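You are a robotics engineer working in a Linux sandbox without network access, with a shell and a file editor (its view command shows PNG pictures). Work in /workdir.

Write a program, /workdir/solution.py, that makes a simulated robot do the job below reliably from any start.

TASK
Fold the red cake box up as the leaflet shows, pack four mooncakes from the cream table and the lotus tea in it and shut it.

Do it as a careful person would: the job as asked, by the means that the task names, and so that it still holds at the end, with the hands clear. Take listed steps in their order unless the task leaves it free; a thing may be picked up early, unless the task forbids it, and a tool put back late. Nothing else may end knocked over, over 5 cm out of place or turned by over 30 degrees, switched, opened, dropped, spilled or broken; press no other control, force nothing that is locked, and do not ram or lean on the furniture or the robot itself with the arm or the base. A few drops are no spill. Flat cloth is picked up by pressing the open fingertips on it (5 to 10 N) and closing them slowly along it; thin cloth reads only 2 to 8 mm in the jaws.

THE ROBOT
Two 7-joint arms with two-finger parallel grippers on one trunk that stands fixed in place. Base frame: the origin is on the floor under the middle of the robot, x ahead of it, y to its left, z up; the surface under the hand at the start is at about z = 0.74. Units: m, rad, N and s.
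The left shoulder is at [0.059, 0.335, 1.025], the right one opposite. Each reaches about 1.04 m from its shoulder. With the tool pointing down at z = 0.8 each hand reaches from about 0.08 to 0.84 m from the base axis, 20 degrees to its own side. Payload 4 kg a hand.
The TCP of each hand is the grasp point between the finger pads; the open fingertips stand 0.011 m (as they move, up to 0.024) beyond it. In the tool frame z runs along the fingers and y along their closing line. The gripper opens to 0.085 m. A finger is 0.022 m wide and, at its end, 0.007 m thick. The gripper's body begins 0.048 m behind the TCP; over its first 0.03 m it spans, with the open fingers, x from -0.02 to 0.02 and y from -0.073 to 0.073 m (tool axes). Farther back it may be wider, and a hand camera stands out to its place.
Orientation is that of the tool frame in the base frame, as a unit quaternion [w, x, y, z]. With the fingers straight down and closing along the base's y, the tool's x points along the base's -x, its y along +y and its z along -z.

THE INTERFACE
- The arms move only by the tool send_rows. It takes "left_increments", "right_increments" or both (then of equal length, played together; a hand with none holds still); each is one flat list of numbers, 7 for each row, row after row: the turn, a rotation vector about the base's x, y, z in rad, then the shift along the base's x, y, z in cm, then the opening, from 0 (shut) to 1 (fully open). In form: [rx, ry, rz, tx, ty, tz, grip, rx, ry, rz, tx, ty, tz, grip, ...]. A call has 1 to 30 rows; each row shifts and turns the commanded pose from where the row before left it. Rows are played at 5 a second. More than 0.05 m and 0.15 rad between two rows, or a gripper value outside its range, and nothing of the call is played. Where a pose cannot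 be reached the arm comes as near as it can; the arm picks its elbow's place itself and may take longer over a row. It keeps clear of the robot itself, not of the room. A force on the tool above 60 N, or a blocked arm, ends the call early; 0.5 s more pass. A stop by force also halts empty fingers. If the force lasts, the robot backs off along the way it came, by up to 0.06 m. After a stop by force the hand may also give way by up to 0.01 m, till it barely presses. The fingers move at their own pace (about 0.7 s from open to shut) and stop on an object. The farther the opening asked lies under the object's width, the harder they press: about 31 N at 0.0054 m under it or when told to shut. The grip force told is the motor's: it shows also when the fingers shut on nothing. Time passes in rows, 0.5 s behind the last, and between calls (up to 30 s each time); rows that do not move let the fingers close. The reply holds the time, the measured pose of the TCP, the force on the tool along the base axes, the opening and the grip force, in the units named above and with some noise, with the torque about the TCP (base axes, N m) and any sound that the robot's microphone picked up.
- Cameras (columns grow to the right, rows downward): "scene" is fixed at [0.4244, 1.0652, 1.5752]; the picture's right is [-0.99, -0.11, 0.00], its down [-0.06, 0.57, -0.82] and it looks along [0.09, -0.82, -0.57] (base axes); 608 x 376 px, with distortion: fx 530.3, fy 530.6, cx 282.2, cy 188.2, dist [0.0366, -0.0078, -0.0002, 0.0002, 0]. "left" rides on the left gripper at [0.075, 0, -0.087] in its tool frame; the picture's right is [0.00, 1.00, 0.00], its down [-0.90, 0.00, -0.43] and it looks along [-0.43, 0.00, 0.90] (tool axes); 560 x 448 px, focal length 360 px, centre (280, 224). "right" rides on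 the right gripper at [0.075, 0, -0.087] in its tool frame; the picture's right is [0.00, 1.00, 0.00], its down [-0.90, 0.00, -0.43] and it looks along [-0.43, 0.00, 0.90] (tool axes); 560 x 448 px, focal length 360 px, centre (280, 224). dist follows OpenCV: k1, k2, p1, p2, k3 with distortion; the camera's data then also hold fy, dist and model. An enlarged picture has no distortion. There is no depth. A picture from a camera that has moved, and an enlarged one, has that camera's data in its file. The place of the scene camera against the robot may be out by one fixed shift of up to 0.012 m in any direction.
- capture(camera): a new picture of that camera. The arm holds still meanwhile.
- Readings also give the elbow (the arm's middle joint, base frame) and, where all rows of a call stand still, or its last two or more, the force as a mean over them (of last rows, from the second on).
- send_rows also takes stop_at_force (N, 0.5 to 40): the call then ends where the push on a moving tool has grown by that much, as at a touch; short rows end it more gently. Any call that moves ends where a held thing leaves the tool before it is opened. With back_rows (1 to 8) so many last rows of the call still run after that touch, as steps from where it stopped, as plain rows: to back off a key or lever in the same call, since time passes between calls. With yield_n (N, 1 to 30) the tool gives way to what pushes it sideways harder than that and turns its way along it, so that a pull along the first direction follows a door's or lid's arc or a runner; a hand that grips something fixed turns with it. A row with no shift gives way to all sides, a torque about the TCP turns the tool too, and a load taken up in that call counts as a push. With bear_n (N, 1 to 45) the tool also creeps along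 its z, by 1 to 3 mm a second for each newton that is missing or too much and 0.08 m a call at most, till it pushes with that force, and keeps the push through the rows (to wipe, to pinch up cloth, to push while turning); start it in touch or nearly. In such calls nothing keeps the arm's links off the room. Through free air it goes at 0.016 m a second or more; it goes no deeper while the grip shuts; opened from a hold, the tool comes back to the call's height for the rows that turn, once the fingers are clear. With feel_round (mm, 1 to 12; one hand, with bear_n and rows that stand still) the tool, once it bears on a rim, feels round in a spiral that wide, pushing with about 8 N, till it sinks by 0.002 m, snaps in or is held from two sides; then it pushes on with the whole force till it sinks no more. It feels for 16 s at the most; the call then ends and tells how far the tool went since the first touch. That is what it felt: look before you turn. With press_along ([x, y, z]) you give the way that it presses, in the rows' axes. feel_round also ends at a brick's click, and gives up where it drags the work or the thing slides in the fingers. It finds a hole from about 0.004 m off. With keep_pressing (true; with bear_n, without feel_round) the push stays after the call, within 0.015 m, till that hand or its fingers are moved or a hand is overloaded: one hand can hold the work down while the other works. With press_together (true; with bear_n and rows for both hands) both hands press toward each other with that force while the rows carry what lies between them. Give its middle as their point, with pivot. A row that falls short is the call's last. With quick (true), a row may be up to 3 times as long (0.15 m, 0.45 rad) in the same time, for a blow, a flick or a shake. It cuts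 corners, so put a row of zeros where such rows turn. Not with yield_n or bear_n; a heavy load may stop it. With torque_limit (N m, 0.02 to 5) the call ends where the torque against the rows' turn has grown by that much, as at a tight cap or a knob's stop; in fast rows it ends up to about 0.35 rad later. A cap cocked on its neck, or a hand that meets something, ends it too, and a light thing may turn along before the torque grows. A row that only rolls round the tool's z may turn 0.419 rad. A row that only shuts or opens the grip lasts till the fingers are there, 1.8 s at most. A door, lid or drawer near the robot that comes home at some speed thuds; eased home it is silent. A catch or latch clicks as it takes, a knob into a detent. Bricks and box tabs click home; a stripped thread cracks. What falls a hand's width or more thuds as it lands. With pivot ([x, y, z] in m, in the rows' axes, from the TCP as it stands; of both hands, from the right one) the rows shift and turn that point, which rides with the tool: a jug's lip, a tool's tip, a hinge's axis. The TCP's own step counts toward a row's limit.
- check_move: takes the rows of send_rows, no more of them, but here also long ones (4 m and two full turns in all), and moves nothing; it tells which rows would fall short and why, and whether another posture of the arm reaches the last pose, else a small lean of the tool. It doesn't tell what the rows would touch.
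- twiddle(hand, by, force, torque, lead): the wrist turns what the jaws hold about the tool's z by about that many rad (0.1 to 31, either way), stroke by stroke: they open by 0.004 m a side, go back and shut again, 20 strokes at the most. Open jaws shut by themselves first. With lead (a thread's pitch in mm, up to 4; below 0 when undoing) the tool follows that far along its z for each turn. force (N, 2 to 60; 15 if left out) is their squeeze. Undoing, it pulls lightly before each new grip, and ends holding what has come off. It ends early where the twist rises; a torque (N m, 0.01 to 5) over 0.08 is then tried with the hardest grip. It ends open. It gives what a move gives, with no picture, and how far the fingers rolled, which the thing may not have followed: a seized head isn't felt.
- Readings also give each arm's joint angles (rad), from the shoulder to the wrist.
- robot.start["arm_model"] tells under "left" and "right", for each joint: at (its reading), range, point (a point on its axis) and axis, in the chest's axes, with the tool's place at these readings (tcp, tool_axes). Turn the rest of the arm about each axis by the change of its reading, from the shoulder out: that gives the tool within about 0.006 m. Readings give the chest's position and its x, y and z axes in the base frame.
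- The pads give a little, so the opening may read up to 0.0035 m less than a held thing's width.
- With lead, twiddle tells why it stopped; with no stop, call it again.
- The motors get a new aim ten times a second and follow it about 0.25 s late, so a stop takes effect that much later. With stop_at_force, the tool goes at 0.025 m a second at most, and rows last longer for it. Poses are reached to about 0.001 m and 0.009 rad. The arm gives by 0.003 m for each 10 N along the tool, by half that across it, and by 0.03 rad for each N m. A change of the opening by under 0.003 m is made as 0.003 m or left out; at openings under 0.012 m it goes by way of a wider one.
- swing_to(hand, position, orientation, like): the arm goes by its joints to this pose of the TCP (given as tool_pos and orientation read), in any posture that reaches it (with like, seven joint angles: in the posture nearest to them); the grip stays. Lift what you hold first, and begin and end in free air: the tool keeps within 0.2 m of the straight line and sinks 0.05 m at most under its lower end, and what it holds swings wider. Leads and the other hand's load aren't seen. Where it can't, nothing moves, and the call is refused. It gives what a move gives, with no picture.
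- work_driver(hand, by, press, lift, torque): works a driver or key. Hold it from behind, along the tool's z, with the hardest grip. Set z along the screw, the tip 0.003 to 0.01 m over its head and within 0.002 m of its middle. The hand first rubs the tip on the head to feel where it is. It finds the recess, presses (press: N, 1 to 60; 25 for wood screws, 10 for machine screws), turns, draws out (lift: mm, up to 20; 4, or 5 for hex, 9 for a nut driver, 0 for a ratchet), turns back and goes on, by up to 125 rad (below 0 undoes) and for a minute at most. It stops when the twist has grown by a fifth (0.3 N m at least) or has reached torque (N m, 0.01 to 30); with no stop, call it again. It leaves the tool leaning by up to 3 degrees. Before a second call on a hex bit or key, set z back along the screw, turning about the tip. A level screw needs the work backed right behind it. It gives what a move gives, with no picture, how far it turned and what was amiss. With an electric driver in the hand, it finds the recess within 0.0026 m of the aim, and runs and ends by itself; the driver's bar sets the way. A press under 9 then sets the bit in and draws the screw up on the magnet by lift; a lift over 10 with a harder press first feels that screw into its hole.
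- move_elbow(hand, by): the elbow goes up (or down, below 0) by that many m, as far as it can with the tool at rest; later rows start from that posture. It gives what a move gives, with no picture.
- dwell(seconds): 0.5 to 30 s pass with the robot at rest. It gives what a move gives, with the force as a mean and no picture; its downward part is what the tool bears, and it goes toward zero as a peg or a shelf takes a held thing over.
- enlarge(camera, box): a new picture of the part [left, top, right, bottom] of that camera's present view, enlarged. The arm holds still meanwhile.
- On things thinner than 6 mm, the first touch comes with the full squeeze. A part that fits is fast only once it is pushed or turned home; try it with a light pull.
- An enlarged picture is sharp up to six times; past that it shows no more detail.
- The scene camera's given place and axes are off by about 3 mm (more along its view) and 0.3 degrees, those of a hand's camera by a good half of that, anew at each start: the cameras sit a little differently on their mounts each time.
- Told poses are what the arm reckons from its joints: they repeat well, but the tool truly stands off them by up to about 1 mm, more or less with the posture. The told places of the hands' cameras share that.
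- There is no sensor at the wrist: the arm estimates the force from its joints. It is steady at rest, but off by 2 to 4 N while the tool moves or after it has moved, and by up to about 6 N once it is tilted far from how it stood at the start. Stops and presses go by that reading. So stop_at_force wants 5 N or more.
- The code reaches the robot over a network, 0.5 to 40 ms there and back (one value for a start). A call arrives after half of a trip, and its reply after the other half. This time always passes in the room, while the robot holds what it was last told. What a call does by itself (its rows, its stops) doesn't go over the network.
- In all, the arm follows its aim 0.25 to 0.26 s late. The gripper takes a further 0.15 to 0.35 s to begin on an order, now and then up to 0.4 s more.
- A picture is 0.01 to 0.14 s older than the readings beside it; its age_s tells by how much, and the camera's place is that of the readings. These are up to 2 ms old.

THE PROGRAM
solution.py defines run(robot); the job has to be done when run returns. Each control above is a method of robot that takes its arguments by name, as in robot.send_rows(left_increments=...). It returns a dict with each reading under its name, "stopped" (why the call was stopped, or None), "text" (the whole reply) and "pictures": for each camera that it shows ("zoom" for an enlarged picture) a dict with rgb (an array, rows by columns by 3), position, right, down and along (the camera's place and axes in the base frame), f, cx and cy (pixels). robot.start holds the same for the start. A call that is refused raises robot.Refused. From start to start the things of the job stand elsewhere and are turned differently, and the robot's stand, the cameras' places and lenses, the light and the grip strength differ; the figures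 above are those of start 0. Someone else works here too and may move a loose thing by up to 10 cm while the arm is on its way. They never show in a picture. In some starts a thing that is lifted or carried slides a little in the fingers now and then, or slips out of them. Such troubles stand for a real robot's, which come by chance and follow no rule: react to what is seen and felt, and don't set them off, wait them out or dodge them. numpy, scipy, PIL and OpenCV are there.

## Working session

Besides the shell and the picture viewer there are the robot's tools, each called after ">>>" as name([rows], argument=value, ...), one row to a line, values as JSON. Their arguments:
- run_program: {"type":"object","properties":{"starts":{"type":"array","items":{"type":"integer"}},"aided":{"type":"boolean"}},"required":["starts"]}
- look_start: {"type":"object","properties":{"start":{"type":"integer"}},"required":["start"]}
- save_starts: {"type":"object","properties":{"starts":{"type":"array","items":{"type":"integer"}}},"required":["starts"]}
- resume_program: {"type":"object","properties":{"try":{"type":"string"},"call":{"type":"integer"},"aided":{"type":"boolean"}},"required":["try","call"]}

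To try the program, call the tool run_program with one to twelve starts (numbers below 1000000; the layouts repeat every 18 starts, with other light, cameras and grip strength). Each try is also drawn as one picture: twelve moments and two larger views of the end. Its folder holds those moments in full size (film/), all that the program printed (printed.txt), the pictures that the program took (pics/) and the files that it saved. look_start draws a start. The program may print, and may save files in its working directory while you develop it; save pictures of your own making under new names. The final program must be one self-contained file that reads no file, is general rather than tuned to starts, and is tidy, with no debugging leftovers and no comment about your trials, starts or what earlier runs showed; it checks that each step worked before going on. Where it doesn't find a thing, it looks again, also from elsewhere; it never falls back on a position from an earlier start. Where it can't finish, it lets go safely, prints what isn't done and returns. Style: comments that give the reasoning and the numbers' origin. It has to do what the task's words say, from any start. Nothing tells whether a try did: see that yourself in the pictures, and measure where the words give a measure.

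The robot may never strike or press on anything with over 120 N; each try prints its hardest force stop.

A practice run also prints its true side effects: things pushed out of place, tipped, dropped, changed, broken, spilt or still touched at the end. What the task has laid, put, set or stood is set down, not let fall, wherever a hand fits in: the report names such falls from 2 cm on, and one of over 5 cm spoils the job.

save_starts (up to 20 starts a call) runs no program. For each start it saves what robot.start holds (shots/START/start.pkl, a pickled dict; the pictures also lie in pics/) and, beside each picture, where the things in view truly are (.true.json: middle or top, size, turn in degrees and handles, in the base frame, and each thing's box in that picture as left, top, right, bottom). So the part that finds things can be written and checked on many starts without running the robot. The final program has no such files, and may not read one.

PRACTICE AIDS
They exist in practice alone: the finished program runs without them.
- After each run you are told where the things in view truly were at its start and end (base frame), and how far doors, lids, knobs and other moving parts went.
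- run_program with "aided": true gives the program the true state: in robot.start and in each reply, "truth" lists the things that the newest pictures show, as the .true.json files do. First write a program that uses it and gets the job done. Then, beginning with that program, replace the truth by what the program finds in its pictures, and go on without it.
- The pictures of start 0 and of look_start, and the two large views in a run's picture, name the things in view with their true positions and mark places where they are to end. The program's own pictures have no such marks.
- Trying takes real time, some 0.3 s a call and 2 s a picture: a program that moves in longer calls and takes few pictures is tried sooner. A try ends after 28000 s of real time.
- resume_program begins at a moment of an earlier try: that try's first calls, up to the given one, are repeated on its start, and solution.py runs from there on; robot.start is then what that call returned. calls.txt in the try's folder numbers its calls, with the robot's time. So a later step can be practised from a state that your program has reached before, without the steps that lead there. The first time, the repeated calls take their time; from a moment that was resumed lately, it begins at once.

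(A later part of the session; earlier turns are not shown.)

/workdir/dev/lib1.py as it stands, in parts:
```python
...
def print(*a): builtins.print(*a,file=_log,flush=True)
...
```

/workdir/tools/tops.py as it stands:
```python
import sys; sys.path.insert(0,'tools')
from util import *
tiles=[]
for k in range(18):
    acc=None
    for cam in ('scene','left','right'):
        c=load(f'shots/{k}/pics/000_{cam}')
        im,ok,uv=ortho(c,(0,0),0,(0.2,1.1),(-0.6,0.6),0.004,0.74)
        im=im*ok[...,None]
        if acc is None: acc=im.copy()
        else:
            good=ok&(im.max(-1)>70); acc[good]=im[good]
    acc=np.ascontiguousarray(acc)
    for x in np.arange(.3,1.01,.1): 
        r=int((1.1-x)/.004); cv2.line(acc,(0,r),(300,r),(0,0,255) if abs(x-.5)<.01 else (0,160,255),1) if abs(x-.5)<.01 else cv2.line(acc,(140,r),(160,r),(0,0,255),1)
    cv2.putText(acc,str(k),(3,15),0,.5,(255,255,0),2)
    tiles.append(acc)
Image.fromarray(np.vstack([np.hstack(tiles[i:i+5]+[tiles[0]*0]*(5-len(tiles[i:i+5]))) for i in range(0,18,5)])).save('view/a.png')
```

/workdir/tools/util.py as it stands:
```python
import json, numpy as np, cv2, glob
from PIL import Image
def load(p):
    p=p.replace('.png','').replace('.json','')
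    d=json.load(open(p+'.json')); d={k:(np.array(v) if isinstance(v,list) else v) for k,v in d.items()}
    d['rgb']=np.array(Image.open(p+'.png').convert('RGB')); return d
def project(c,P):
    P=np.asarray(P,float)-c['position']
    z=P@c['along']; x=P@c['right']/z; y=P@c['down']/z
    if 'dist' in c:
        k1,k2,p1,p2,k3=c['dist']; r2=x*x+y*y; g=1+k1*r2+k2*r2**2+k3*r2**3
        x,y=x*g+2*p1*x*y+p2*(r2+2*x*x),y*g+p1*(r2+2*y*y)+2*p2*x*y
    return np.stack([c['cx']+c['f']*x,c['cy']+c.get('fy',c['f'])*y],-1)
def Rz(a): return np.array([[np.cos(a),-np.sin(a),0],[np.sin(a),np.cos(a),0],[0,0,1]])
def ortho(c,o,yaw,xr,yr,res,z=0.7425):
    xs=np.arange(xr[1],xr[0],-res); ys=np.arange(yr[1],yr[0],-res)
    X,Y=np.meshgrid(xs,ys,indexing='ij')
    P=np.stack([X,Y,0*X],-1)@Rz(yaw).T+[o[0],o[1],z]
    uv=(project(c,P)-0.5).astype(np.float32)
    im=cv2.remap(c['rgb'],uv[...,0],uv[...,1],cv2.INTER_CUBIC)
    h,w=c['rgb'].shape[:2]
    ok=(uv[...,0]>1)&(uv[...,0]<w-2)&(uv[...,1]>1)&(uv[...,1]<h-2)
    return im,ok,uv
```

>>> run_program(starts=[0,1,2,3,4,5,6,7,8], aided=true)

```text
start 0: the program ran to its end; ended at 11 s after 12 calls; force stops 0; side effects: none; picture: runs/043_start0/film.png
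truly, at the start (base frame, m): red cake box middle [0.47, -0.036, 0.741], turned 178.0 degrees; mooncake middle [0.672, -0.312, 0.753], turned 13.0 degrees; red cake box inside top [0.47, -0.038, 0.743], turned 178.0 degrees; mooncake middle [0.484, -0.451, 0.753], turned -40.0 degrees; mooncake middle [0.463, 0.234, 0.753], turned -55.0 degrees; mooncake middle [0.596, 0.363, 0.753], turned -36.0 degrees; lotus tea middle [0.708, -0.171, 0.754], turned -85.0 degrees; red cake box left lid wing middle [0.583, -0.26, 0.741], turned to 0.0 degrees (shut 90.0, open 0.0); red cake box lid middle [0.462, -0.252, 0.741], turned to 0.0 degrees (shut 90.0, open 0.0); red cake box lid flap middle [0.458, -0.353, 0.741], turned to 0.0 degrees (shut 90.0, open 0.0); red cake box back wall middle [0.466, -0.147, 0.741], turned to -0.0 degrees (shut 90.0, open 0.0); red cake box left back ear middle [0.597, -0.151, 0.741], turned to 0.0 degrees (shut 90.0, open 0.0); red cake box inner wall middle [0.477, 0.129, 0.741], turned to -0.0 degrees (shut 90.0, open 0.0); red cake box wall top middle [0.476, 0.102, 0.741], turned to -0.0 degrees (shut 90.0, open 0.0); red cake box front wall middle [0.475, 0.075, 0.741], turned to -0.0 degrees (shut 90.0, open 0.0); red cake box right lid wing middle [0.342, -0.251, 0.741], turned to 0.0 degrees (shut 90.0, open 0.0)
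truly, at the end (base frame, m): red cake box middle [0.47, -0.036, 0.741], turned 178.0 degrees; mooncake middle [0.672, -0.312, 0.753], turned 13.0 degrees; red cake box inside top [0.47, -0.038, 0.743], turned 178.0 degrees; mooncake middle [0.484, -0.451, 0.753], turned -40.0 degrees; mooncake middle [0.463, 0.234, 0.753], turned -55.0 degrees; mooncake middle [0.596, 0.363, 0.753], turned -36.0 degrees; lotus tea middle [0.708, -0.171, 0.754], turned -85.0 degrees; red cake box wall top middle [0.476, 0.102, 0.741], turned to -0.0 degrees (shut 90.0, open 0.0); red cake box front wall middle [0.475, 0.075, 0.741], turned to -0.0 degrees (shut 90.0, open 0.0); red cake box inner wall middle [0.477, 0.129, 0.741], turned to -0.0 degrees (shut 90.0, open 0.0); red cake box lid middle [0.462, -0.252, 0.741], turned to 0.0 degrees (shut 90.0, open 0.0); red cake box left lid wing middle [0.583, -0.26, 0.741], turned to 0.0 degrees (shut 90.0, open 0.0); red cake box lid flap middle [0.458, -0.353, 0.741], turned to 0.0 degrees (shut 90.0, open 0.0); red cake box left front ear middle [0.605, 0.071, 0.741], turned to -0.0 degrees (shut 90.0, open 0.0); red cake box back wall middle [0.466, -0.147, 0.741], turned to -0.0 degrees (shut 90.0, open 0.0); red cake box left back ear middle [0.597, -0.151, 0.741], turned to 0.0 degrees (shut 90.0, open 0.0)
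truly, parts that move: red cake box left lid wing turns from 90 (shut) to 0 (open) degrees: 0 at the start, 0 to 0 on the way, 0 at the end; red cake box lid turns from 90 (shut) to 0 (open) degrees: 0 at the start, 0 to 0 on the way, 0 at the end; red cake box lid flap turns from 90 (shut) to 0 (open) degrees: 0 at the start, 0 to 0 on the way, 0 at the end; red cake box back wall turns from 90 (shut) to 0 (open) degrees: -0 at the start, -0 to -0 on the way, -0 at the end; red cake box left back ear turns from 90 (shut) to 0 (open) degrees: 0 at the start, 0 to 0 on the way, 0 at the end; red cake box inner wall turns from 90 (shut) to 0 (open) degrees: -0 at the start, -0 to -0 on the way, -0 at the end; red cake box wall top turns from 90 (shut) to 0 (open) degrees: -0 at the start, -0 to -0 on the way, -0 at the end; red cake box front wall turns from 90 (shut) to 0 (open) degrees: -0 at the start, -0 to -0 on the way, -0 at the end

start 1: the program ran to its end; ended at 11 s after 12 calls; force stops 0; side effects: none; picture: runs/043_start1/film.png
truly, at the start (base frame, m): red cake box middle [0.528, 0.014, 0.741], turned 149.0 degrees; mooncake middle [0.499, 0.341, 0.753], turned -63.0 degrees; red cake box inside top [0.528, 0.013, 0.743], turned 149.0 degrees; mooncake middle [0.562, -0.398, 0.753], turned -17.0 degrees; mooncake middle [0.403, 0.312, 0.753], turned -74.0 degrees; mooncake middle [0.728, -0.348, 0.753], turned 50.0 degrees; lotus tea middle [0.668, -0.224, 0.754], turned 149.0 degrees; red cake box left lid wing middle [0.52, -0.236, 0.741], turned to 0.0 degrees (shut 90.0, open 0.0); red cake box lid middle [0.418, -0.171, 0.741], turned to 0.0 degrees (shut 90.0, open 0.0); red cake box right front ear middle [0.474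, 0.178, 0.741], turned to -0.0 degrees (shut 90.0, open 0.0); red cake box left back ear middle [0.584, -0.147, 0.741], turned to 0.0 degrees (shut 90.0, open 0.0); red cake box lid flap middle [0.366, -0.258, 0.741], turned to 0.0 degrees (shut 90.0, open 0.0); red cake box wall top middle [0.599, 0.133, 0.741], turned to -0.0 degrees (shut 90.0, open 0.0); red cake box inner wall middle [0.613, 0.156, 0.741], turned to -0.0 degrees (shut 90.0, open 0.0); red cake box front wall middle [0.585, 0.11, 0.741], turned to -0.0 degrees (shut 90.0, open 0.0); red cake box back wall middle [0.472, -0.081, 0.741], turned to -0.0 degrees (shut 90.0, open 0.0)
truly, at the end (base frame, m): red cake box middle [0.528, 0.014, 0.741], turned 149.0 degrees; mooncake middle [0.499, 0.341, 0.753], turned -63.0 degrees; red cake box inside top [0.528, 0.013, 0.743], turned 149.0 degrees; mooncake middle [0.562, -0.398, 0.753], turned -17.0 degrees; mooncake middle [0.403, 0.312, 0.753], turned -74.0 degrees; mooncake middle [0.728, -0.348, 0.753], turned 50.0 degrees; lotus tea middle [0.668, -0.224, 0.754], turned 149.0 degrees; red cake box left lid wing middle [0.52, -0.236, 0.741], turned to 0.0 degrees (shut 90.0, open 0.0); red cake box right front ear middle [0.474, 0.178, 0.741], turned to -0.0 degrees (shut 90.0, open 0.0); red cake box front wall middle [0.585, 0.11, 0.741], turned to -0.0 degrees (shut 90.0, open 0.0); red cake box lid middle [0.418, -0.171, 0.741], turned to 0.0 degrees (shut 90.0, open 0.0); red cake box wall top middle [0.599, 0.133, 0.741], turned to -0.0 degrees (shut 90.0, open 0.0); red cake box right side middle [0.416, 0.081, 0.741], turned to 0.0 degrees (shut 90.0, open 0.0); red cake box left back ear middle [0.584, -0.147, 0.741], turned to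 0.0 degrees (shut 90.0, open 0.0); red cake box inner wall middle [0.613, 0.156, 0.741], turned to -0.0 degrees (shut 90.0, open 0.0); red cake box back wall middle [0.472, -0.081, 0.741], turned to -0.0 degrees (shut 90.0, open 0.0)
truly, parts that move: red cake box left lid wing turns from 90 (shut) to 0 (open) degrees: 0 at the start, 0 to 0 on the way, 0 at the end; red cake box lid turns from 90 (shut) to 0 (open) degrees: 0 at the start, 0 to 0 on the way, 0 at the end; red cake box right front ear turns from 90 (shut) to 0 (open) degrees: -0 at the start, -0 to -0 on the way, -0 at the end; red cake box left back ear turns from 90 (shut) to 0 (open) degrees: 0 at the start, 0 to 0 on the way, 0 at the end; red cake box lid flap turns from 90 (shut) to 0 (open) degrees: 0 at the start, 0 to 0 on the way, 0 at the end; red cake box wall top turns from 90 (shut) to 0 (open) degrees: -0 at the start, -0 to -0 on the way, -0 at the end; red cake box inner wall turns from 90 (shut) to 0 (open) degrees: -0 at the start, -0 to -0 on the way, -0 at the end; red cake box front wall turns from 90 (shut) to 0 (open) degrees: -0 at the start, -0 to -0 on the way, -0 at the end

start 2: the program ran to its end; ended at 12 s after 12 calls; force stops 0; side effects: none; picture: runs/043_start2/film.png
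truly, at the start (base frame, m): red cake box middle [0.515, 0.061, 0.741], turned 158.0 degrees; mooncake middle [0.475, -0.367, 0.753], turned -21.0 degrees; red cake box inside top [0.515, 0.059, 0.743], turned 158.0 degrees; mooncake middle [0.594, -0.32, 0.753], turned -9.0 degrees; mooncake middle [0.529, 0.374, 0.753], turned -43.0 degrees; mooncake middle [0.381, 0.288, 0.753], turned -111.0 degrees; lotus tea middle [0.763, -0.411, 0.754], turned 40.0 degrees; red cake box left lid wing middle [0.543, -0.188, 0.741], turned to 0.0 degrees (shut 90.0, open 0.0); red cake box right side middle [0.394, 0.111, 0.741], turned to 0.0 degrees (shut 90.0, open 0.0); red cake box lid flap middle [0.394, -0.232, 0.741], turned to 0.0 degrees (shut 90.0, open 0.0); red cake box right front ear middle [0.437, 0.215, 0.741], turned to -0.0 degrees (shut 90.0, open 0.0); red cake box lid middle [0.433, -0.139, 0.741], turned to 0.0 degrees (shut 90.0, open 0.0); red cake box front wall middle [0.557, 0.164, 0.741], turned to -0.0 degrees (shut 90.0, open 0.0); red cake box wall top middle [0.568, 0.189, 0.741], turned to -0.0 degrees (shut 90.0, open 0.0); red cake box right back ear middle [0.353, 0.009, 0.741], turned to 0.0 degrees (shut 90.0, open 0.0); red cake box inner wall middle [0.578, 0.214, 0.741], turned to -0.0 degrees (shut 90.0, open 0.0)
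truly, at the end (base frame, m): red cake box middle [0.515, 0.061, 0.741], turned 158.0 degrees; mooncake middle [0.475, -0.367, 0.753], turned -21.0 degrees; red cake box inside top [0.515, 0.059, 0.743], turned 158.0 degrees; mooncake middle [0.594, -0.32, 0.753], turned -9.0 degrees; mooncake middle [0.529, 0.374, 0.753], turned -43.0 degrees; mooncake middle [0.381, 0.288, 0.753], turned -111.0 degrees; red cake box left lid wing middle [0.543, -0.188, 0.741], turned to 0.0 degrees (shut 90.0, open 0.0); red cake box front wall middle [0.557, 0.164, 0.741], turned to -0.0 degrees (shut 90.0, open 0.0); red cake box right front ear middle [0.437, 0.215, 0.741], turned to -0.0 degrees (shut 90.0, open 0.0); red cake box wall top middle [0.568, 0.189, 0.741], turned to -0.0 degrees (shut 90.0, open 0.0); red cake box lid middle [0.433, -0.139, 0.741], turned to 0.0 degrees (shut 90.0, open 0.0); red cake box inner wall middle [0.578, 0.214, 0.741], turned to -0.0 degrees (shut 90.0, open 0.0); red cake box left back ear middle [0.594, -0.091, 0.741], turned to 0.0 degrees (shut 90.0, open 0.0); red cake box lid flap middle [0.394, -0.232, 0.741], turned to 0.0 degrees (shut 90.0, open 0.0); red cake box back wall middle [0.473, -0.041, 0.741], turned to -0.0 degrees (shut 90.0, open 0.0); red cake box right side middle [0.394, 0.111, 0.741], turned to 0.0 degrees (shut 90.0, open 0.0)
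truly, parts that move: red cake box left lid wing turns from 90 (shut) to 0 (open) degrees: 0 at the start, 0 to 0 on the way, 0 at the end; red cake box right side turns from 90 (shut) to 0 (open) degrees: 0 at the start, 0 to 0 on the way, 0 at the end; red cake box lid flap turns from 90 (shut) to 0 (open) degrees: 0 at the start, 0 to 0 on the way, 0 at the end; red cake box right front ear turns from 90 (shut) to 0 (open) degrees: -0 at the start, -0 to -0 on the way, -0 at the end; red cake box lid turns from 90 (shut) to 0 (open) degrees: 0 at the start, 0 to 0 on the way, 0 at the end; red cake box front wall turns from 90 (shut) to 0 (open) degrees: -0 at the start, -0 to -0 on the way, -0 at the end; red cake box wall top turns from 90 (shut) to 0 (open) degrees: -0 at the start, -0 to -0 on the way, -0 at the end; red cake box right back ear turns from 90 (shut) to 0 (open) degrees: 0 at the start, 0 to 0 on the way, 0 at the end

start 3: the program ran to its end; ended at 12 s after 12 calls; force stops 0; side effects: none; picture: runs/043_start3/film.png
truly, at the start (base frame, m): red cake box middle [0.489, 0.015, 0.741], turned -159.0 degrees; mooncake middle [0.617, -0.411, 0.753], turned -147.0 degrees; red cake box inside top [0.49, 0.014, 0.743], turned -159.0 degrees; mooncake middle [0.58, 0.302, 0.753], turned -53.0 degrees; mooncake middle [0.46, 0.339, 0.753], turned -90.0 degrees; mooncake middle [0.477, -0.378, 0.753], turned -11.0 degrees; lotus tea middle [0.75, -0.257, 0.754], turned 103.0 degrees; red cake box right lid wing middle [0.453, -0.232, 0.741], turned to 0.0 degrees (shut 90.0, open 0.0); red cake box lid middle [0.565, -0.187, 0.741], turned to 0.0 degrees (shut 90.0, open 0.0); red cake box inner wall middle [0.431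, 0.17, 0.741], turned to -0.0 degrees (shut 90.0, open 0.0); red cake box lid flap middle [0.6, -0.282, 0.741], turned to 0.0 degrees (shut 90.0, open 0.0); red cake box left front ear middle [0.572, 0.166, 0.741], turned to -0.0 degrees (shut 90.0, open 0.0); red cake box wall top middle [0.441, 0.145, 0.741], turned to -0.0 degrees (shut 90.0, open 0.0); red cake box right back ear middle [0.406, -0.134, 0.741], turned to 0.0 degrees (shut 90.0, open 0.0); red cake box back wall middle [0.528, -0.088, 0.741], turned to -0.0 degrees (shut 90.0, open 0.0); red cake box front wall middle [0.45, 0.119, 0.741], turned to -0.0 degrees (shut 90.0, open 0.0)
truly, at the end (base frame, m): red cake box middle [0.489, 0.015, 0.741], turned -159.0 degrees; mooncake middle [0.617, -0.411, 0.753], turned -147.0 degrees; red cake box inside top [0.49, 0.014, 0.743], turned -159.0 degrees; mooncake middle [0.58, 0.302, 0.753], turned -53.0 degrees; mooncake middle [0.46, 0.339, 0.753], turned -90.0 degrees; mooncake middle [0.477, -0.378, 0.753], turned -11.0 degrees; lotus tea middle [0.75, -0.257, 0.754], turned 103.0 degrees; red cake box right lid wing middle [0.453, -0.232, 0.741], turned to 0.0 degrees (shut 90.0, open 0.0); red cake box front wall middle [0.45, 0.119, 0.741], turned to -0.0 degrees (shut 90.0, open 0.0); red cake box wall top middle [0.441, 0.145, 0.741], turned to -0.0 degrees (shut 90.0, open 0.0); red cake box inner wall middle [0.431, 0.17, 0.741], turned to -0.0 degrees (shut 90.0, open 0.0); red cake box lid middle [0.565, -0.187, 0.741], turned to 0.0 degrees (shut 90.0, open 0.0); red cake box left front ear middle [0.572, 0.166, 0.741], turned to -0.0 degrees (shut 90.0, open 0.0); red cake box lid flap middle [0.6, -0.282, 0.741], turned to 0.0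 degrees (shut 90.0, open 0.0); red cake box right back ear middle [0.406, -0.134, 0.741], turned to 0.0 degrees (shut 90.0, open 0.0); red cake box back wall middle [0.528, -0.088, 0.741], turned to -0.0 degrees (shut 90.0, open 0.0)
truly, parts that move: red cake box right lid wing turns from 90 (shut) to 0 (open) degrees: 0 at the start, 0 to 0 on the way, 0 at the end; red cake box lid turns from 90 (shut) to 0 (open) degrees: 0 at the start, 0 to 0 on the way, 0 at the end; red cake box inner wall turns from 90 (shut) to 0 (open) degrees: -0 at the start, -0 to -0 on the way, -0 at the end; red cake box lid flap turns from 90 (shut) to 0 (open) degrees: 0 at the start, 0 to 0 on the way, 0 at the end; red cake box left front ear turns from 90 (shut) to 0 (open) degrees: -0 at the start, -0 to -0 on the way, -0 at the end; red cake box wall top turns from 90 (shut) to 0 (open) degrees: -0 at the start, -0 to -0 on the way, -0 at the end; red cake box right back ear turns from 90 (shut) to 0 (open) degrees: 0 at the start, 0 to 0 on the way, 0 at the end; red cake box back wall turns from 90 (shut) to 0 (open) degrees: -0 at the start, -0 to -0 on the way, -0 at the end

start 4: the program crashed; ended at 9 s after 10 calls; force stops 0; side effects: none; picture: runs/043_start4/film.png
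truly, at the start (base frame, m): red cake box middle [0.594, 0.08, 0.741], turned 148.0 degrees; mooncake middle [0.439, 0.343, 0.753], turned -73.0 degrees; red cake box inside top [0.594, 0.079, 0.743], turned 148.0 degrees; mooncake middle [0.855, -0.206, 0.753], turned -147.0 degrees; mooncake middle [0.713, -0.195, 0.753], turned 132.0 degrees; mooncake middle [0.71, 0.326, 0.753], turned -102.0 degrees; lotus tea middle [0.822, -0.33, 0.754], turned 105.0 degrees; red cake box right front ear middle [0.545, 0.245, 0.741], turned to -0.0 degrees (shut 90.0, open 0.0); red cake box right side middle [0.484, 0.15, 0.741], turned to 0.0 degrees (shut 90.0, open 0.0); red cake box front wall middle [0.654, 0.174, 0.741], turned to -0.0 degrees (shut 90.0, open 0.0); red cake box wall top middle [0.669, 0.197, 0.741], turned to -0.0 degrees (shut 90.0, open 0.0); red cake box right back ear middle [0.425, 0.057, 0.741], turned to 0.0 degrees (shut 90.0, open 0.0); red cake box inner wall middle [0.683, 0.22, 0.741], turned to -0.0 degrees (shut 90.0, open 0.0); red cake box back wall middle [0.535, -0.013, 0.741], turned to -0.0 degrees (shut 90.0, open 0.0); red cake box right lid wing middle [0.375, -0.04, 0.741], turned to 0.0 degrees (shut 90.0, open 0.0); red cake box left front ear middle [0.765, 0.105, 0.741], turned to -0.0 degrees (shut 90.0, open 0.0)
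truly, at the end (base frame, m): red cake box middle [0.594, 0.08, 0.741], turned 148.0 degrees; mooncake middle [0.439, 0.343, 0.753], turned -73.0 degrees; red cake box inside top [0.594, 0.079, 0.743], turned 148.0 degrees; mooncake middle [0.855, -0.206, 0.753], turned -147.0 degrees; mooncake middle [0.713, -0.195, 0.753], turned 132.0 degrees; mooncake middle [0.71, 0.326, 0.753], turned -102.0 degrees; lotus tea middle [0.822, -0.33, 0.754], turned 105.0 degrees; red cake box lid middle [0.479, -0.102, 0.741], turned to 0.0 degrees (shut 90.0, open 0.0); red cake box right front ear middle [0.545, 0.245, 0.741], turned to -0.0 degrees (shut 90.0, open 0.0); red cake box right side middle [0.484, 0.15, 0.741], turned to 0.0 degrees (shut 90.0, open 0.0); red cake box left lid wing middle [0.579, -0.169, 0.741], turned to 0.0 degrees (shut 90.0, open 0.0); red cake box lid flap middle [0.424, -0.188, 0.741], turned to 0.0 degrees (shut 90.0, open 0.0); red cake box back wall middle [0.535, -0.013, 0.741], turned to -0.0 degrees (shut 90.0, open 0.0); red cake box front wall middle [0.654, 0.174, 0.741], turned to -0.0 degrees (shut 90.0, open 0.0); red cake box left back ear middle [0.646, -0.083, 0.741], turned to 0.0 degrees (shut 90.0, open 0.0); red cake box right lid wing middle [0.375, -0.04, 0.741], turned to 0.0 degrees (shut 90.0, open 0.0)
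truly, parts that move: red cake box right front ear turns from 90 (shut) to 0 (open) degrees: -0 at the start, -0 to -0 on the way, -0 at the end; red cake box right side turns from 90 (shut) to 0 (open) degrees: 0 at the start, 0 to 0 on the way, 0 at the end; red cake box front wall turns from 90 (shut) to 0 (open) degrees: -0 at the start, -0 to -0 on the way, -0 at the end; red cake box wall top turns from 90 (shut) to 0 (open) degrees: -0 at the start, -0 to -0 on the way, -0 at the end; red cake box right back ear turns from 90 (shut) to 0 (open) degrees: 0 at the start, 0 to 0 on the way, 0 at the end; red cake box inner wall turns from 90 (shut) to 0 (open) degrees: -0 at the start, -0 to -0 on the way, -0 at the end; red cake box back wall turns from 90 (shut) to 0 (open) degrees: -0 at the start, -0 to -0 on the way, -0 at the end; red cake box right lid wing turns from 90 (shut) to 0 (open) degrees: 0 at the start, 0 to 0 on the way, 0 at the end
Traceback (most recent call last):
  File "solution.py", line 122, in run
    b.go(left=[pose([500,c[1]+130,260],180,gap=85)],right=[pose([500,c[1]-230,260],-180,gap=85)]); snap(*HANDS)
    ~~~~^^^^^^^^^^^^^^^^^^^^^^^^^^^^^^^^^^^^^^^^^^^^^^^^^^^^^^^^^^^^^^^^^^^^^^^^^^^^^^^^^^^^^^^^^
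  File "solution.py", line 92, in go
    if not carry: raise RuntimeError('stopped')
                  ^^^^^^^^^^^^^^^^^^^^^^^^^^^^^
RuntimeError: stopped

start 5: the program ran to its end; ended at 11 s after 12 calls; force stops 0; side effects: none; picture: runs/043_start5/film.png
truly, at the start (base frame, m): red cake box middle [0.583, 0.047, 0.741], turned 175.0 degrees; mooncake middle [0.509, -0.358, 0.753], turned -35.0 degrees; red cake box inside top [0.583, 0.045, 0.743], turned 175.0 degrees; mooncake middle [0.573, 0.379, 0.753], turned -97.0 degrees; mooncake middle [0.701, 0.313, 0.753], turned -80.0 degrees; mooncake middle [0.656, -0.351, 0.753], turned -80.0 degrees; lotus tea middle [0.747, -0.263, 0.754], turned 105.0 degrees; red cake box right front ear middle [0.462, 0.17, 0.741], turned to -0.0 degrees (shut 90.0, open 0.0); red cake box wall top middle [0.594, 0.184, 0.741], turned to -0.0 degrees (shut 90.0, open 0.0); red cake box front wall middle [0.592, 0.157, 0.741], turned to -0.0 degrees (shut 90.0, open 0.0); red cake box inner wall middle [0.597, 0.211, 0.741], turned to -0.0 degrees (shut 90.0, open 0.0); red cake box lid flap middle [0.556, -0.27, 0.741], turned to 0.0 degrees (shut 90.0, open 0.0); red cake box right side middle [0.453, 0.058, 0.741], turned to 0.0 degrees (shut 90.0, open 0.0); red cake box lid middle [0.565, -0.169, 0.741], turned to 0.0 degrees (shut 90.0, open 0.0); red cake box right lid wing middle [0.444, -0.162, 0.741], turned to 0.0 degrees (shut 90.0, open 0.0); red cake box left lid wing middle [0.685, -0.182, 0.741], turned to 0.0 degrees (shut 90.0, open 0.0)
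truly, at the end (base frame, m): red cake box middle [0.583, 0.047, 0.741], turned 175.0 degrees; mooncake middle [0.509, -0.358, 0.753], turned -35.0 degrees; red cake box inside top [0.583, 0.045, 0.743], turned 175.0 degrees; mooncake middle [0.573, 0.379, 0.753], turned -97.0 degrees; mooncake middle [0.701, 0.313, 0.753], turned -80.0 degrees; lotus tea middle [0.747, -0.263, 0.754], turned 105.0 degrees; red cake box right front ear middle [0.462, 0.17, 0.741], turned to -0.0 degrees (shut 90.0, open 0.0); red cake box right lid wing middle [0.444, -0.162, 0.741], turned to 0.0 degrees (shut 90.0, open 0.0); red cake box lid middle [0.565, -0.169, 0.741], turned to 0.0 degrees (shut 90.0, open 0.0); red cake box front wall middle [0.592, 0.157, 0.741], turned to -0.0 degrees (shut 90.0, open 0.0); red cake box wall top middle [0.594, 0.184, 0.741], turned to -0.0 degrees (shut 90.0, open 0.0); red cake box lid flap middle [0.556, -0.27, 0.741], turned to 0.0 degrees (shut 90.0, open 0.0); red cake box inner wall middle [0.597, 0.211, 0.741], turned to -0.0 degrees (shut 90.0, open 0.0); red cake box right side middle [0.453, 0.058, 0.741], turned to 0.0 degrees (shut 90.0, open 0.0); red cake box back wall middle [0.574, -0.064, 0.741], turned to -0.0 degrees (shut 90.0, open 0.0); red cake box right back ear middle [0.444, -0.052, 0.741], turned to 0.0 degrees (shut 90.0, open 0.0)
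truly, parts that move: red cake box right front ear turns from 90 (shut) to 0 (open) degrees: -0 at the start, -0 to -0 on the way, -0 at the end; red cake box wall top turns from 90 (shut) to 0 (open) degrees: -0 at the start, -0 to -0 on the way, -0 at the end; red cake box front wall turns from 90 (shut) to 0 (open) degrees: -0 at the start, -0 to -0 on the way, -0 at the end; red cake box inner wall turns from 90 (shut) to 0 (open) degrees: -0 at the start, -0 to -0 on the way, -0 at the end; red cake box lid flap turns from 90 (shut) to 0 (open) degrees: 0 at the start, 0 to 0 on the way, 0 at the end; red cake box right side turns from 90 (shut) to 0 (open) degrees: 0 at the start, 0 to 0 on the way, 0 at the end; red cake box lid turns from 90 (shut) to 0 (open) degrees: 0 at the start, 0 to 0 on the way, 0 at the end; red cake box right lid wing turns from 90 (shut) to 0 (open) degrees: 0 at the start, 0 to 0 on the way, 0 at the end

start 6: the program ran to its end; ended at 11 s after 12 calls; force stops 0; side effects: none; picture: runs/043_start6/film.png
truly, at the start (base frame, m): red cake box middle [0.602, 0.075, 0.741], turned 173.0 degrees; mooncake middle [0.511, -0.37, 0.753], turned -48.0 degrees; red cake box inside top [0.602, 0.074, 0.743], turned 173.0 degrees; mooncake middle [0.567, 0.366, 0.753], turned -28.0 degrees; mooncake middle [0.84, -0.42, 0.753], turned 141.0 degrees; mooncake middle [0.452, 0.356, 0.753], turned -72.0 degrees; lotus tea middle [0.77, -0.122, 0.754], turned -41.0 degrees; red cake box lid flap middle [0.562, -0.24, 0.741], turned to 0.0 degrees (shut 90.0, open 0.0); red cake box right front ear middle [0.487, 0.203, 0.741], turned to -0.0 degrees (shut 90.0, open 0.0); red cake box inner wall middle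 [0.623, 0.239, 0.741], turned to -0.0 degrees (shut 90.0, open 0.0); red cake box wall top middle [0.619, 0.212, 0.741], turned to -0.0 degrees (shut 90.0, open 0.0); red cake box front wall middle [0.616, 0.185, 0.741], turned to -0.0 degrees (shut 90.0, open 0.0); red cake box lid middle [0.574, -0.139, 0.741], turned to 0.0 degrees (shut 90.0, open 0.0); red cake box right lid wing middle [0.454, -0.127, 0.741], turned to 0.0 degrees (shut 90.0, open 0.0); red cake box right side middle [0.472, 0.092, 0.741], turned to 0.0 degrees (shut 90.0, open 0.0); red cake box left lid wing middle [0.694, -0.158, 0.741], turned to 0.0 degrees (shut 90.0, open 0.0)
truly, at the end (base frame, m): red cake box middle [0.602, 0.075, 0.741], turned 173.0 degrees; mooncake middle [0.511, -0.37, 0.753], turned -48.0 degrees; red cake box inside top [0.602, 0.074, 0.743], turned 173.0 degrees; mooncake middle [0.567, 0.366, 0.753], turned -28.0 degrees; mooncake middle [0.84, -0.42, 0.753], turned 141.0 degrees; mooncake middle [0.452, 0.356, 0.753], turned -72.0 degrees; red cake box right front ear middle [0.487, 0.203, 0.741], turned to -0.0 degrees (shut 90.0, open 0.0); red cake box right lid wing middle [0.454, -0.127, 0.741], turned to 0.0 degrees (shut 90.0, open 0.0); red cake box lid middle [0.574, -0.139, 0.741], turned to 0.0 degrees (shut 90.0, open 0.0); red cake box lid flap middle [0.562, -0.24, 0.741], turned to 0.0 degrees (shut 90.0, open 0.0); red cake box right side middle [0.472, 0.092, 0.741], turned to 0.0 degrees (shut 90.0, open 0.0); red cake box front wall middle [0.616, 0.185, 0.741], turned to -0.0 degrees (shut 90.0, open 0.0); red cake box wall top middle [0.619, 0.212, 0.741], turned to -0.0 degrees (shut 90.0, open 0.0); red cake box inner wall middle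 [0.623, 0.239, 0.741], turned to -0.0 degrees (shut 90.0, open 0.0); red cake box right back ear middle [0.458, -0.018, 0.741], turned to 0.0 degrees (shut 90.0, open 0.0); red cake box back wall middle [0.588, -0.035, 0.741], turned to -0.0 degrees (shut 90.0, open 0.0)
truly, parts that move: red cake box lid flap turns from 90 (shut) to 0 (open) degrees: 0 at the start, 0 to 0 on the way, 0 at the end; red cake box right front ear turns from 90 (shut) to 0 (open) degrees: -0 at the start, -0 to -0 on the way, -0 at the end; red cake box inner wall turns from 90 (shut) to 0 (open) degrees: -0 at the start, -0 to -0 on the way, -0 at the end; red cake box wall top turns from 90 (shut) to 0 (open) degrees: -0 at the start, -0 to -0 on the way, -0 at the end; red cake box front wall turns from 90 (shut) to 0 (open) degrees: -0 at the start, -0 to -0 on the way, -0 at the end; red cake box lid turns from 90 (shut) to 0 (open) degrees: 0 at the start, 0 to 0 on the way, 0 at the end; red cake box right lid wing turns from 90 (shut) to 0 (open) degrees: 0 at the start, 0 to 0 on the way, 0 at the end; red cake box right side turns from 90 (shut) to 0 (open) degrees: 0 at the start, 0 to 0 on the way, 0 at the end

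start 7: the program ran to its end; ended at 12 s after 12 calls; force stops 0; side effects: none; picture: runs/043_start7/film.png
truly, at the start (base frame, m): red cake box middle [0.641, 0.13, 0.741], turned 166.0 degrees; mooncake middle [0.576, 0.423, 0.753], turned -102.0 degrees; red cake box inside top [0.641, 0.129, 0.743], turned 166.0 degrees; mooncake middle [0.79, -0.306, 0.753], turned -158.0 degrees; mooncake middle [0.719, 0.397, 0.753], turned -74.0 degrees; mooncake middle [0.614, -0.274, 0.753], turned -67.0 degrees; lotus tea middle [0.804, -0.154, 0.754], turned 165.0 degrees; red cake box right front ear middle [0.541, 0.271, 0.741], turned to -0.0 degrees (shut 90.0, open 0.0); red cake box right side middle [0.514, 0.161, 0.741], turned to 0.0 degrees (shut 90.0, open 0.0); red cake box lid flap middle [0.566, -0.178, 0.741], turned to 0.0 degrees (shut 90.0, open 0.0); red cake box front wall middle [0.668, 0.238, 0.741], turned to -0.0 degrees (shut 90.0, open 0.0); red cake box wall top middle [0.674, 0.264, 0.741], turned to -0.0 degrees (shut 90.0, open 0.0); red cake box right back ear middle [0.488, 0.054, 0.741], turned to 0.0 degrees (shut 90.0, open 0.0); red cake box inner wall middle [0.68, 0.291, 0.741], turned to -0.0 degrees (shut 90.0, open 0.0); red cake box lid middle [0.59, -0.08, 0.741], turned to 0.0 degrees (shut 90.0, open 0.0); red cake box right lid wing middle [0.472, -0.054, 0.741], turned to 0.0 degrees (shut 90.0, open 0.0)
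truly, at the end (base frame, m): red cake box middle [0.641, 0.13, 0.741], turned 166.0 degrees; mooncake middle [0.576, 0.423, 0.753], turned -102.0 degrees; red cake box inside top [0.641, 0.129, 0.743], turned 166.0 degrees; mooncake middle [0.79, -0.306, 0.753], turned -158.0 degrees; mooncake middle [0.719, 0.397, 0.753], turned -74.0 degrees; mooncake middle [0.614, -0.274, 0.753], turned -67.0 degrees; lotus tea middle [0.804, -0.154, 0.754], turned 165.0 degrees; red cake box right front ear middle [0.541, 0.271, 0.741], turned to -0.0 degrees (shut 90.0, open 0.0); red cake box right lid wing middle [0.472, -0.054, 0.741], turned to 0.0 degrees (shut 90.0, open 0.0); red cake box lid middle [0.59, -0.08, 0.741], turned to 0.0 degrees (shut 90.0, open 0.0); red cake box right side middle [0.514, 0.161, 0.741], turned to 0.0 degrees (shut 90.0, open 0.0); red cake box lid flap middle [0.566, -0.178, 0.741], turned to 0.0 degrees (shut 90.0, open 0.0); red cake box right back ear middle [0.488, 0.054, 0.741], turned to 0.0 degrees (shut 90.0, open 0.0); red cake box back wall middle [0.615, 0.023, 0.741], turned to -0.0 degrees (shut 90.0, open 0.0); red cake box front wall middle [0.668, 0.238, 0.741], turned to -0.0 degrees (shut 90.0, open 0.0); red cake box wall top middle [0.674, 0.264, 0.741], turned to -0.0 degrees (shut 90.0, open 0.0)
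truly, parts that move: red cake box right front ear turns from 90 (shut) to 0 (open) degrees: -0 at the start, -0 to -0 on the way, -0 at the end; red cake box right side turns from 90 (shut) to 0 (open) degrees: 0 at the start, 0 to 0 on the way, 0 at the end; red cake box lid flap turns from 90 (shut) to 0 (open) degrees: 0 at the start, 0 to 0 on the way, 0 at the end; red cake box front wall turns from 90 (shut) to 0 (open) degrees: -0 at the start, -0 to -0 on the way, -0 at the end; red cake box wall top turns from 90 (shut) to 0 (open) degrees: -0 at the start, -0 to -0 on the way, -0 at the end; red cake box right back ear turns from 90 (shut) to 0 (open) degrees: 0 at the start, 0 to 0 on the way, 0 at the end; red cake box inner wall turns from 90 (shut) to 0 (open) degrees: -0 at the start, -0 to -0 on the way, -0 at the end; red cake box lid turns from 90 (shut) to 0 (open) degrees: 0 at the start, 0 to 0 on the way, 0 at the end

start 8: the program ran to its end; ended at 11 s after 12 calls; force stops 0; side effects: none; picture: runs/043_start8/film.png
truly, at the start (base frame, m): red cake box middle [0.483, 0.101, 0.741], turned 144.0 degrees; mooncake middle [0.602, 0.42, 0.753], turned -38.0 degrees; red cake box inside top [0.482, 0.1, 0.743], turned 144.0 degrees; mooncake middle [0.626, -0.343, 0.753], turned -5.0 degrees; mooncake middle [0.53, -0.348, 0.753], turned -8.0 degrees; mooncake middle [0.391, 0.36, 0.753], turned -75.0 degrees; lotus tea middle [0.625, -0.208, 0.754], turned -74.0 degrees; red cake box right front ear middle [0.443, 0.269, 0.741], turned to -0.0 degrees (shut 90.0, open 0.0); red cake box left lid wing middle [0.452, -0.147, 0.741], turned to 0.0 degrees (shut 90.0, open 0.0); red cake box front wall middle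 [0.547, 0.191, 0.741], turned to -0.0 degrees (shut 90.0, open 0.0); red cake box wall top middle [0.564, 0.213, 0.741], turned to -0.0 degrees (shut 90.0, open 0.0); red cake box inner wall middle [0.579, 0.235, 0.741], turned to -0.0 degrees (shut 90.0, open 0.0); red cake box left back ear middle [0.524, -0.064, 0.741], turned to 0.0 degrees (shut 90.0, open 0.0); red cake box right side middle [0.377, 0.178, 0.741], turned to 0.0 degrees (shut 90.0, open 0.0); red cake box lid middle [0.356, -0.074, 0.741], turned to 0.0 degrees (shut 90.0, open 0.0); red cake box back wall middle [0.418, 0.011, 0.741], turned to -0.0 degrees (shut 90.0, open 0.0)
truly, at the end (base frame, m): red cake box middle [0.483, 0.101, 0.741], turned 144.0 degrees; mooncake middle [0.602, 0.42, 0.753], turned -38.0 degrees; red cake box inside top [0.482, 0.1, 0.743], turned 144.0 degrees; mooncake middle [0.626, -0.343, 0.753], turned -5.0 degrees; mooncake middle [0.53, -0.348, 0.753], turned -8.0 degrees; mooncake middle [0.391, 0.36, 0.753], turned -75.0 degrees; lotus tea middle [0.625, -0.208, 0.754], turned -74.0 degrees; red cake box left lid wing middle [0.452, -0.147, 0.741], turned to 0.0 degrees (shut 90.0, open 0.0); red cake box front wall middle [0.547, 0.191, 0.741], turned to -0.0 degrees (shut 90.0, open 0.0); red cake box wall top middle [0.564, 0.213, 0.741], turned to -0.0 degrees (shut 90.0, open 0.0); red cake box right front ear middle [0.443, 0.269, 0.741], turned to -0.0 degrees (shut 90.0, open 0.0); red cake box left back ear middle [0.524, -0.064, 0.741], turned to 0.0 degrees (shut 90.0, open 0.0); red cake box inner wall middle [0.579, 0.235, 0.741], turned to -0.0 degrees (shut 90.0, open 0.0); red cake box right side middle [0.377, 0.178, 0.741], turned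 to 0.0 degrees (shut 90.0, open 0.0); red cake box lid middle [0.356, -0.074, 0.741], turned to 0.0 degrees (shut 90.0, open 0.0); red cake box back wall middle [0.418, 0.011, 0.741], turned to -0.0 degrees (shut 90.0, open 0.0)
truly, parts that move: red cake box right front ear turns from 90 (shut) to 0 (open) degrees: -0 at the start, -0 to -0 on the way, -0 at the end; red cake box left lid wing turns from 90 (shut) to 0 (open) degrees: 0 at the start, 0 to 0 on the way, 0 at the end; red cake box front wall turns from 90 (shut) to 0 (open) degrees: -0 at the start, -0 to -0 on the way, -0 at the end; red cake box wall top turns from 90 (shut) to 0 (open) degrees: -0 at the start, -0 to -0 on the way, -0 at the end; red cake box inner wall turns from 90 (shut) to 0 (open) degrees: -0 at the start, -0 to -0 on the way, -0 at the end; red cake box left back ear turns from 90 (shut) to 0 (open) degrees: 0 at the start, 0 to 0 on the way, 0 at the end; red cake box right side turns from 90 (shut) to 0 (open) degrees: 0 at the start, 0 to 0 on the way, 0 at the end; red cake box lid turns from 90 (shut) to 0 (open) degrees: 0 at the start, 0 to 0 on the way, 0 at the end
```

```bash
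cd /workdir && ls runs/043_start1/pics | grep png | tr '\n' ' '; tail -3 runs/043_start4/log.txt | cut -c1-200; cat > /tmp/o.py <<'E'
import sys; sys.path.insert(0,'tools')
from util import *
tiles=[]
for k in (0,1,2,4,7,8):
    fs=sorted(glob.glob(f'runs/043_start{k}/pics/*.png'))[3:7]
    acc=None
    for f in fs[::-1]:
        c=load(f)
        im,ok,uv=ortho(c,(0,0),0,(0.2,1.05),(-0.6,0.6),0.0024,0.74)
        ok&=(uv[...,1]<255)
        im=im*ok[...,None]
        if acc is None: acc=im.copy()
        else: acc[ok]=im[ok]
    acc=np.ascontiguousarray(acc)
    for x in np.arange(.3,1.01,.1): 
        r=int((1.05-x)/.0024); cv2.line(acc,(0,r),(15,r),(0,0,255),1); cv2.putText(acc,'%.1f'%x,(18,r+4),0,.4,(0,0,255),1)
    cv2.putText(acc,str(k),(3,15),0,.5,(255,255,0),2)
    tiles.append(acc)
Image.fromarray(np.vstack([np.hstack(tiles[i:i+3]) for i in range(0,6,3)])).save('view/a.png')
E
python3 /tmp/o.py
```

```text
000_left.png 000_right.png 000_scene.png 002_left.png 003_right.png 005_left.png 006_right.png 009_left.png 010_right.png 013_left.png 014_right.png    !! t=9.1 ['right hand out of reach, approached as far as the arm can: row 5 (row 5: joint 6, 7 at its end (1 is at the shoulder); short by 0.002 m and 0.14 rad)']
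```

View /workdir/view/a.png

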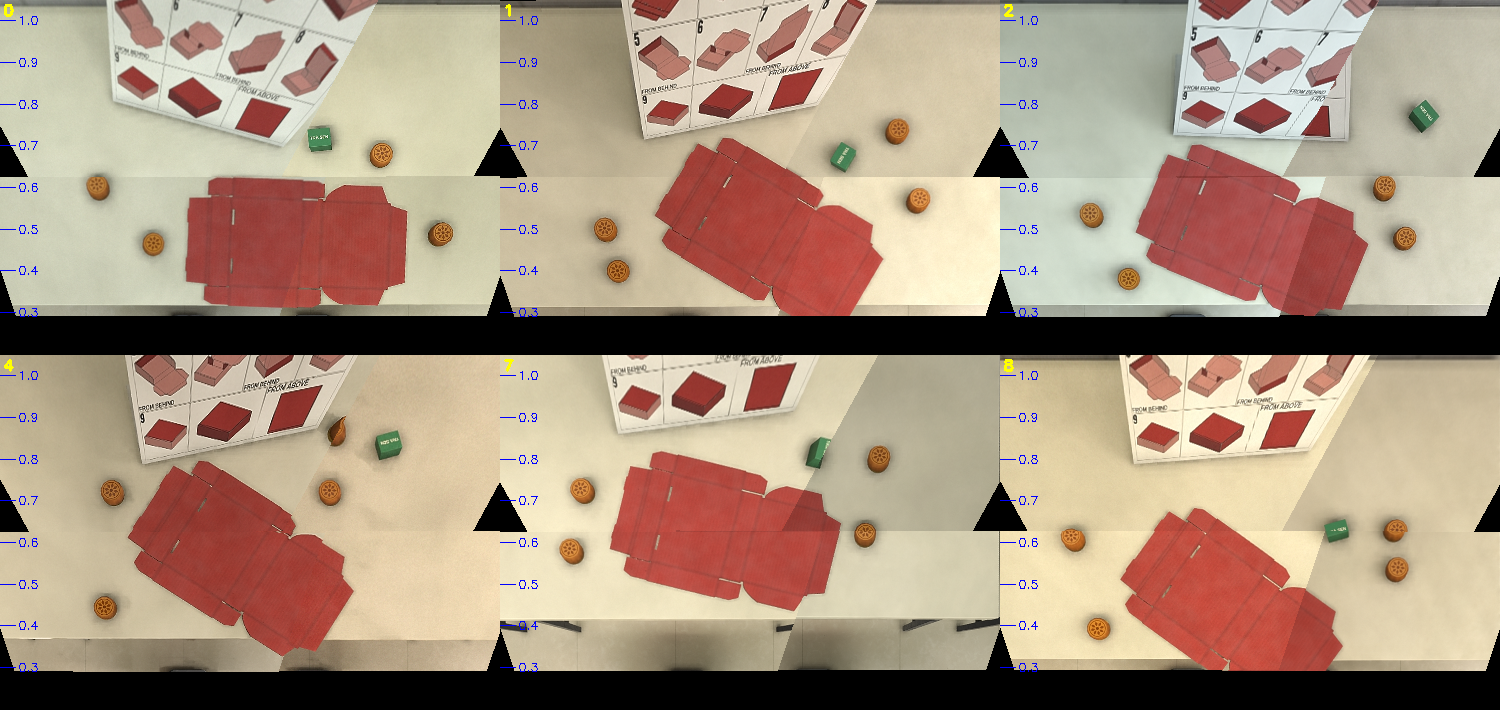

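```bash
cd /workdir && python3 - <<'E'
import pickle,numpy as np
np.set_printoptions(precision=2,suppress=True,linewidth=200)
for i in range(18):
    s=pickle.load(open(f'/workdir/shots/{i}/start.pkl','rb'))
    print(i,np.array(s['left_joint angles']),np.array(s['right_joint angles']),np.array(s['right_orientation']) if i==4 else '')
E
sed -i 's/for k in range(18):/for k in (3,5,6,9,10,11,12,13,14,15,16,17):/; s/0.004/0.0032/; s#/.004#/.0032#; s/i+5/i+4/g; s/5-len/4-len/; s/range(0,18,5)/range(0,12,4)/' tools/tops.py; python3 tools/tops.py
```

```text
0 [-0.18  0.47 -0.7   1.45  0.31  1.33  2.6 ] [-0.43  0.6  -0.95  1.46  0.49  1.33  2.58] 
1 [-0.18  0.51 -0.79  1.37  0.36  1.41  2.54] [-0.43  0.56 -1.07  1.51  0.49  1.37  2.47] 
2 [-0.04  0.4  -0.77  1.46  0.28  1.4   2.4 ] [-0.48  0.54 -1.13  1.46  0.49  1.45  2.48] 
3 [-0.12  0.42 -0.57  1.45  0.23  1.33  2.68] [-0.4   0.58 -1.07  1.48  0.51  1.38  2.44] 
4 [-0.18  0.45 -0.63  1.53  0.27  1.25  2.65] [-0.6   0.44  0.19  1.5  -0.09  1.21 -2.34] [0. 0. 1. 0.]
5 [-0.12  0.56 -0.71  1.49  0.38  1.23  2.5 ] [-0.46  0.6  -0.99  1.51  0.51  1.31  2.56] 
6 [-0.29  0.51 -0.64  1.48  0.31  1.25  2.76] [-0.48  0.62 -1.    1.48  0.53  1.32  2.57] 
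7 [-0.29  0.39 -0.69  1.54  0.26  1.3   2.72] [-0.3   0.51 -0.94  1.36  0.41  1.48  2.52] 
8 [-0.33  0.43 -0.73  1.6   0.3   1.23  2.68] [-0.18  0.57 -0.83  1.44  0.43  1.31  2.46] 
9 [-0.46  0.72 -1.26  1.55  0.69  1.39  2.28] [-0.26  0.56 -0.89  1.49  0.44  1.3   2.48] 
10 [-0.1   0.45 -0.62  1.35  0.26  1.43  2.64] [-0.33  0.27 -0.9   1.55  0.21  1.42  2.56] 
11 [ 0.13  0.61 -0.54  1.3   0.31  1.32  2.48] [-0.72  0.56 -1.4   1.47  0.55  1.56  2.49] 
12 [-0.23  0.44 -0.66  1.57  0.28  1.22  2.66] [-0.31  0.49 -0.92  1.36  0.38  1.47  2.55] 
13 [-0.57  0.82 -1.27  1.42  0.78  1.46  2.46] [-0.13  0.32 -0.77  1.5   0.23  1.41  2.49] 
14 [ 0.49  0.47  0.93  1.4  -0.38  1.46 -2.71] [-0.1   0.59 -0.75  1.44  0.41  1.27  2.45] 
15 [ 0.09  0.33 -0.52  1.48  0.16  1.38  2.52] [-0.56  0.57 -1.28  1.43  0.55  1.53  2.45] 
16 [ 0.03  0.59 -0.61  1.38  0.34  1.28  2.48] [-0.52  0.69 -1.06  1.4   0.6   1.4   2.6 ] 
17 [-0.13  0.43 -0.61  1.41  0.25  1.38  2.66] [-0.29  0.49 -0.88  1.39  0.37  1.44  2.56] 
```

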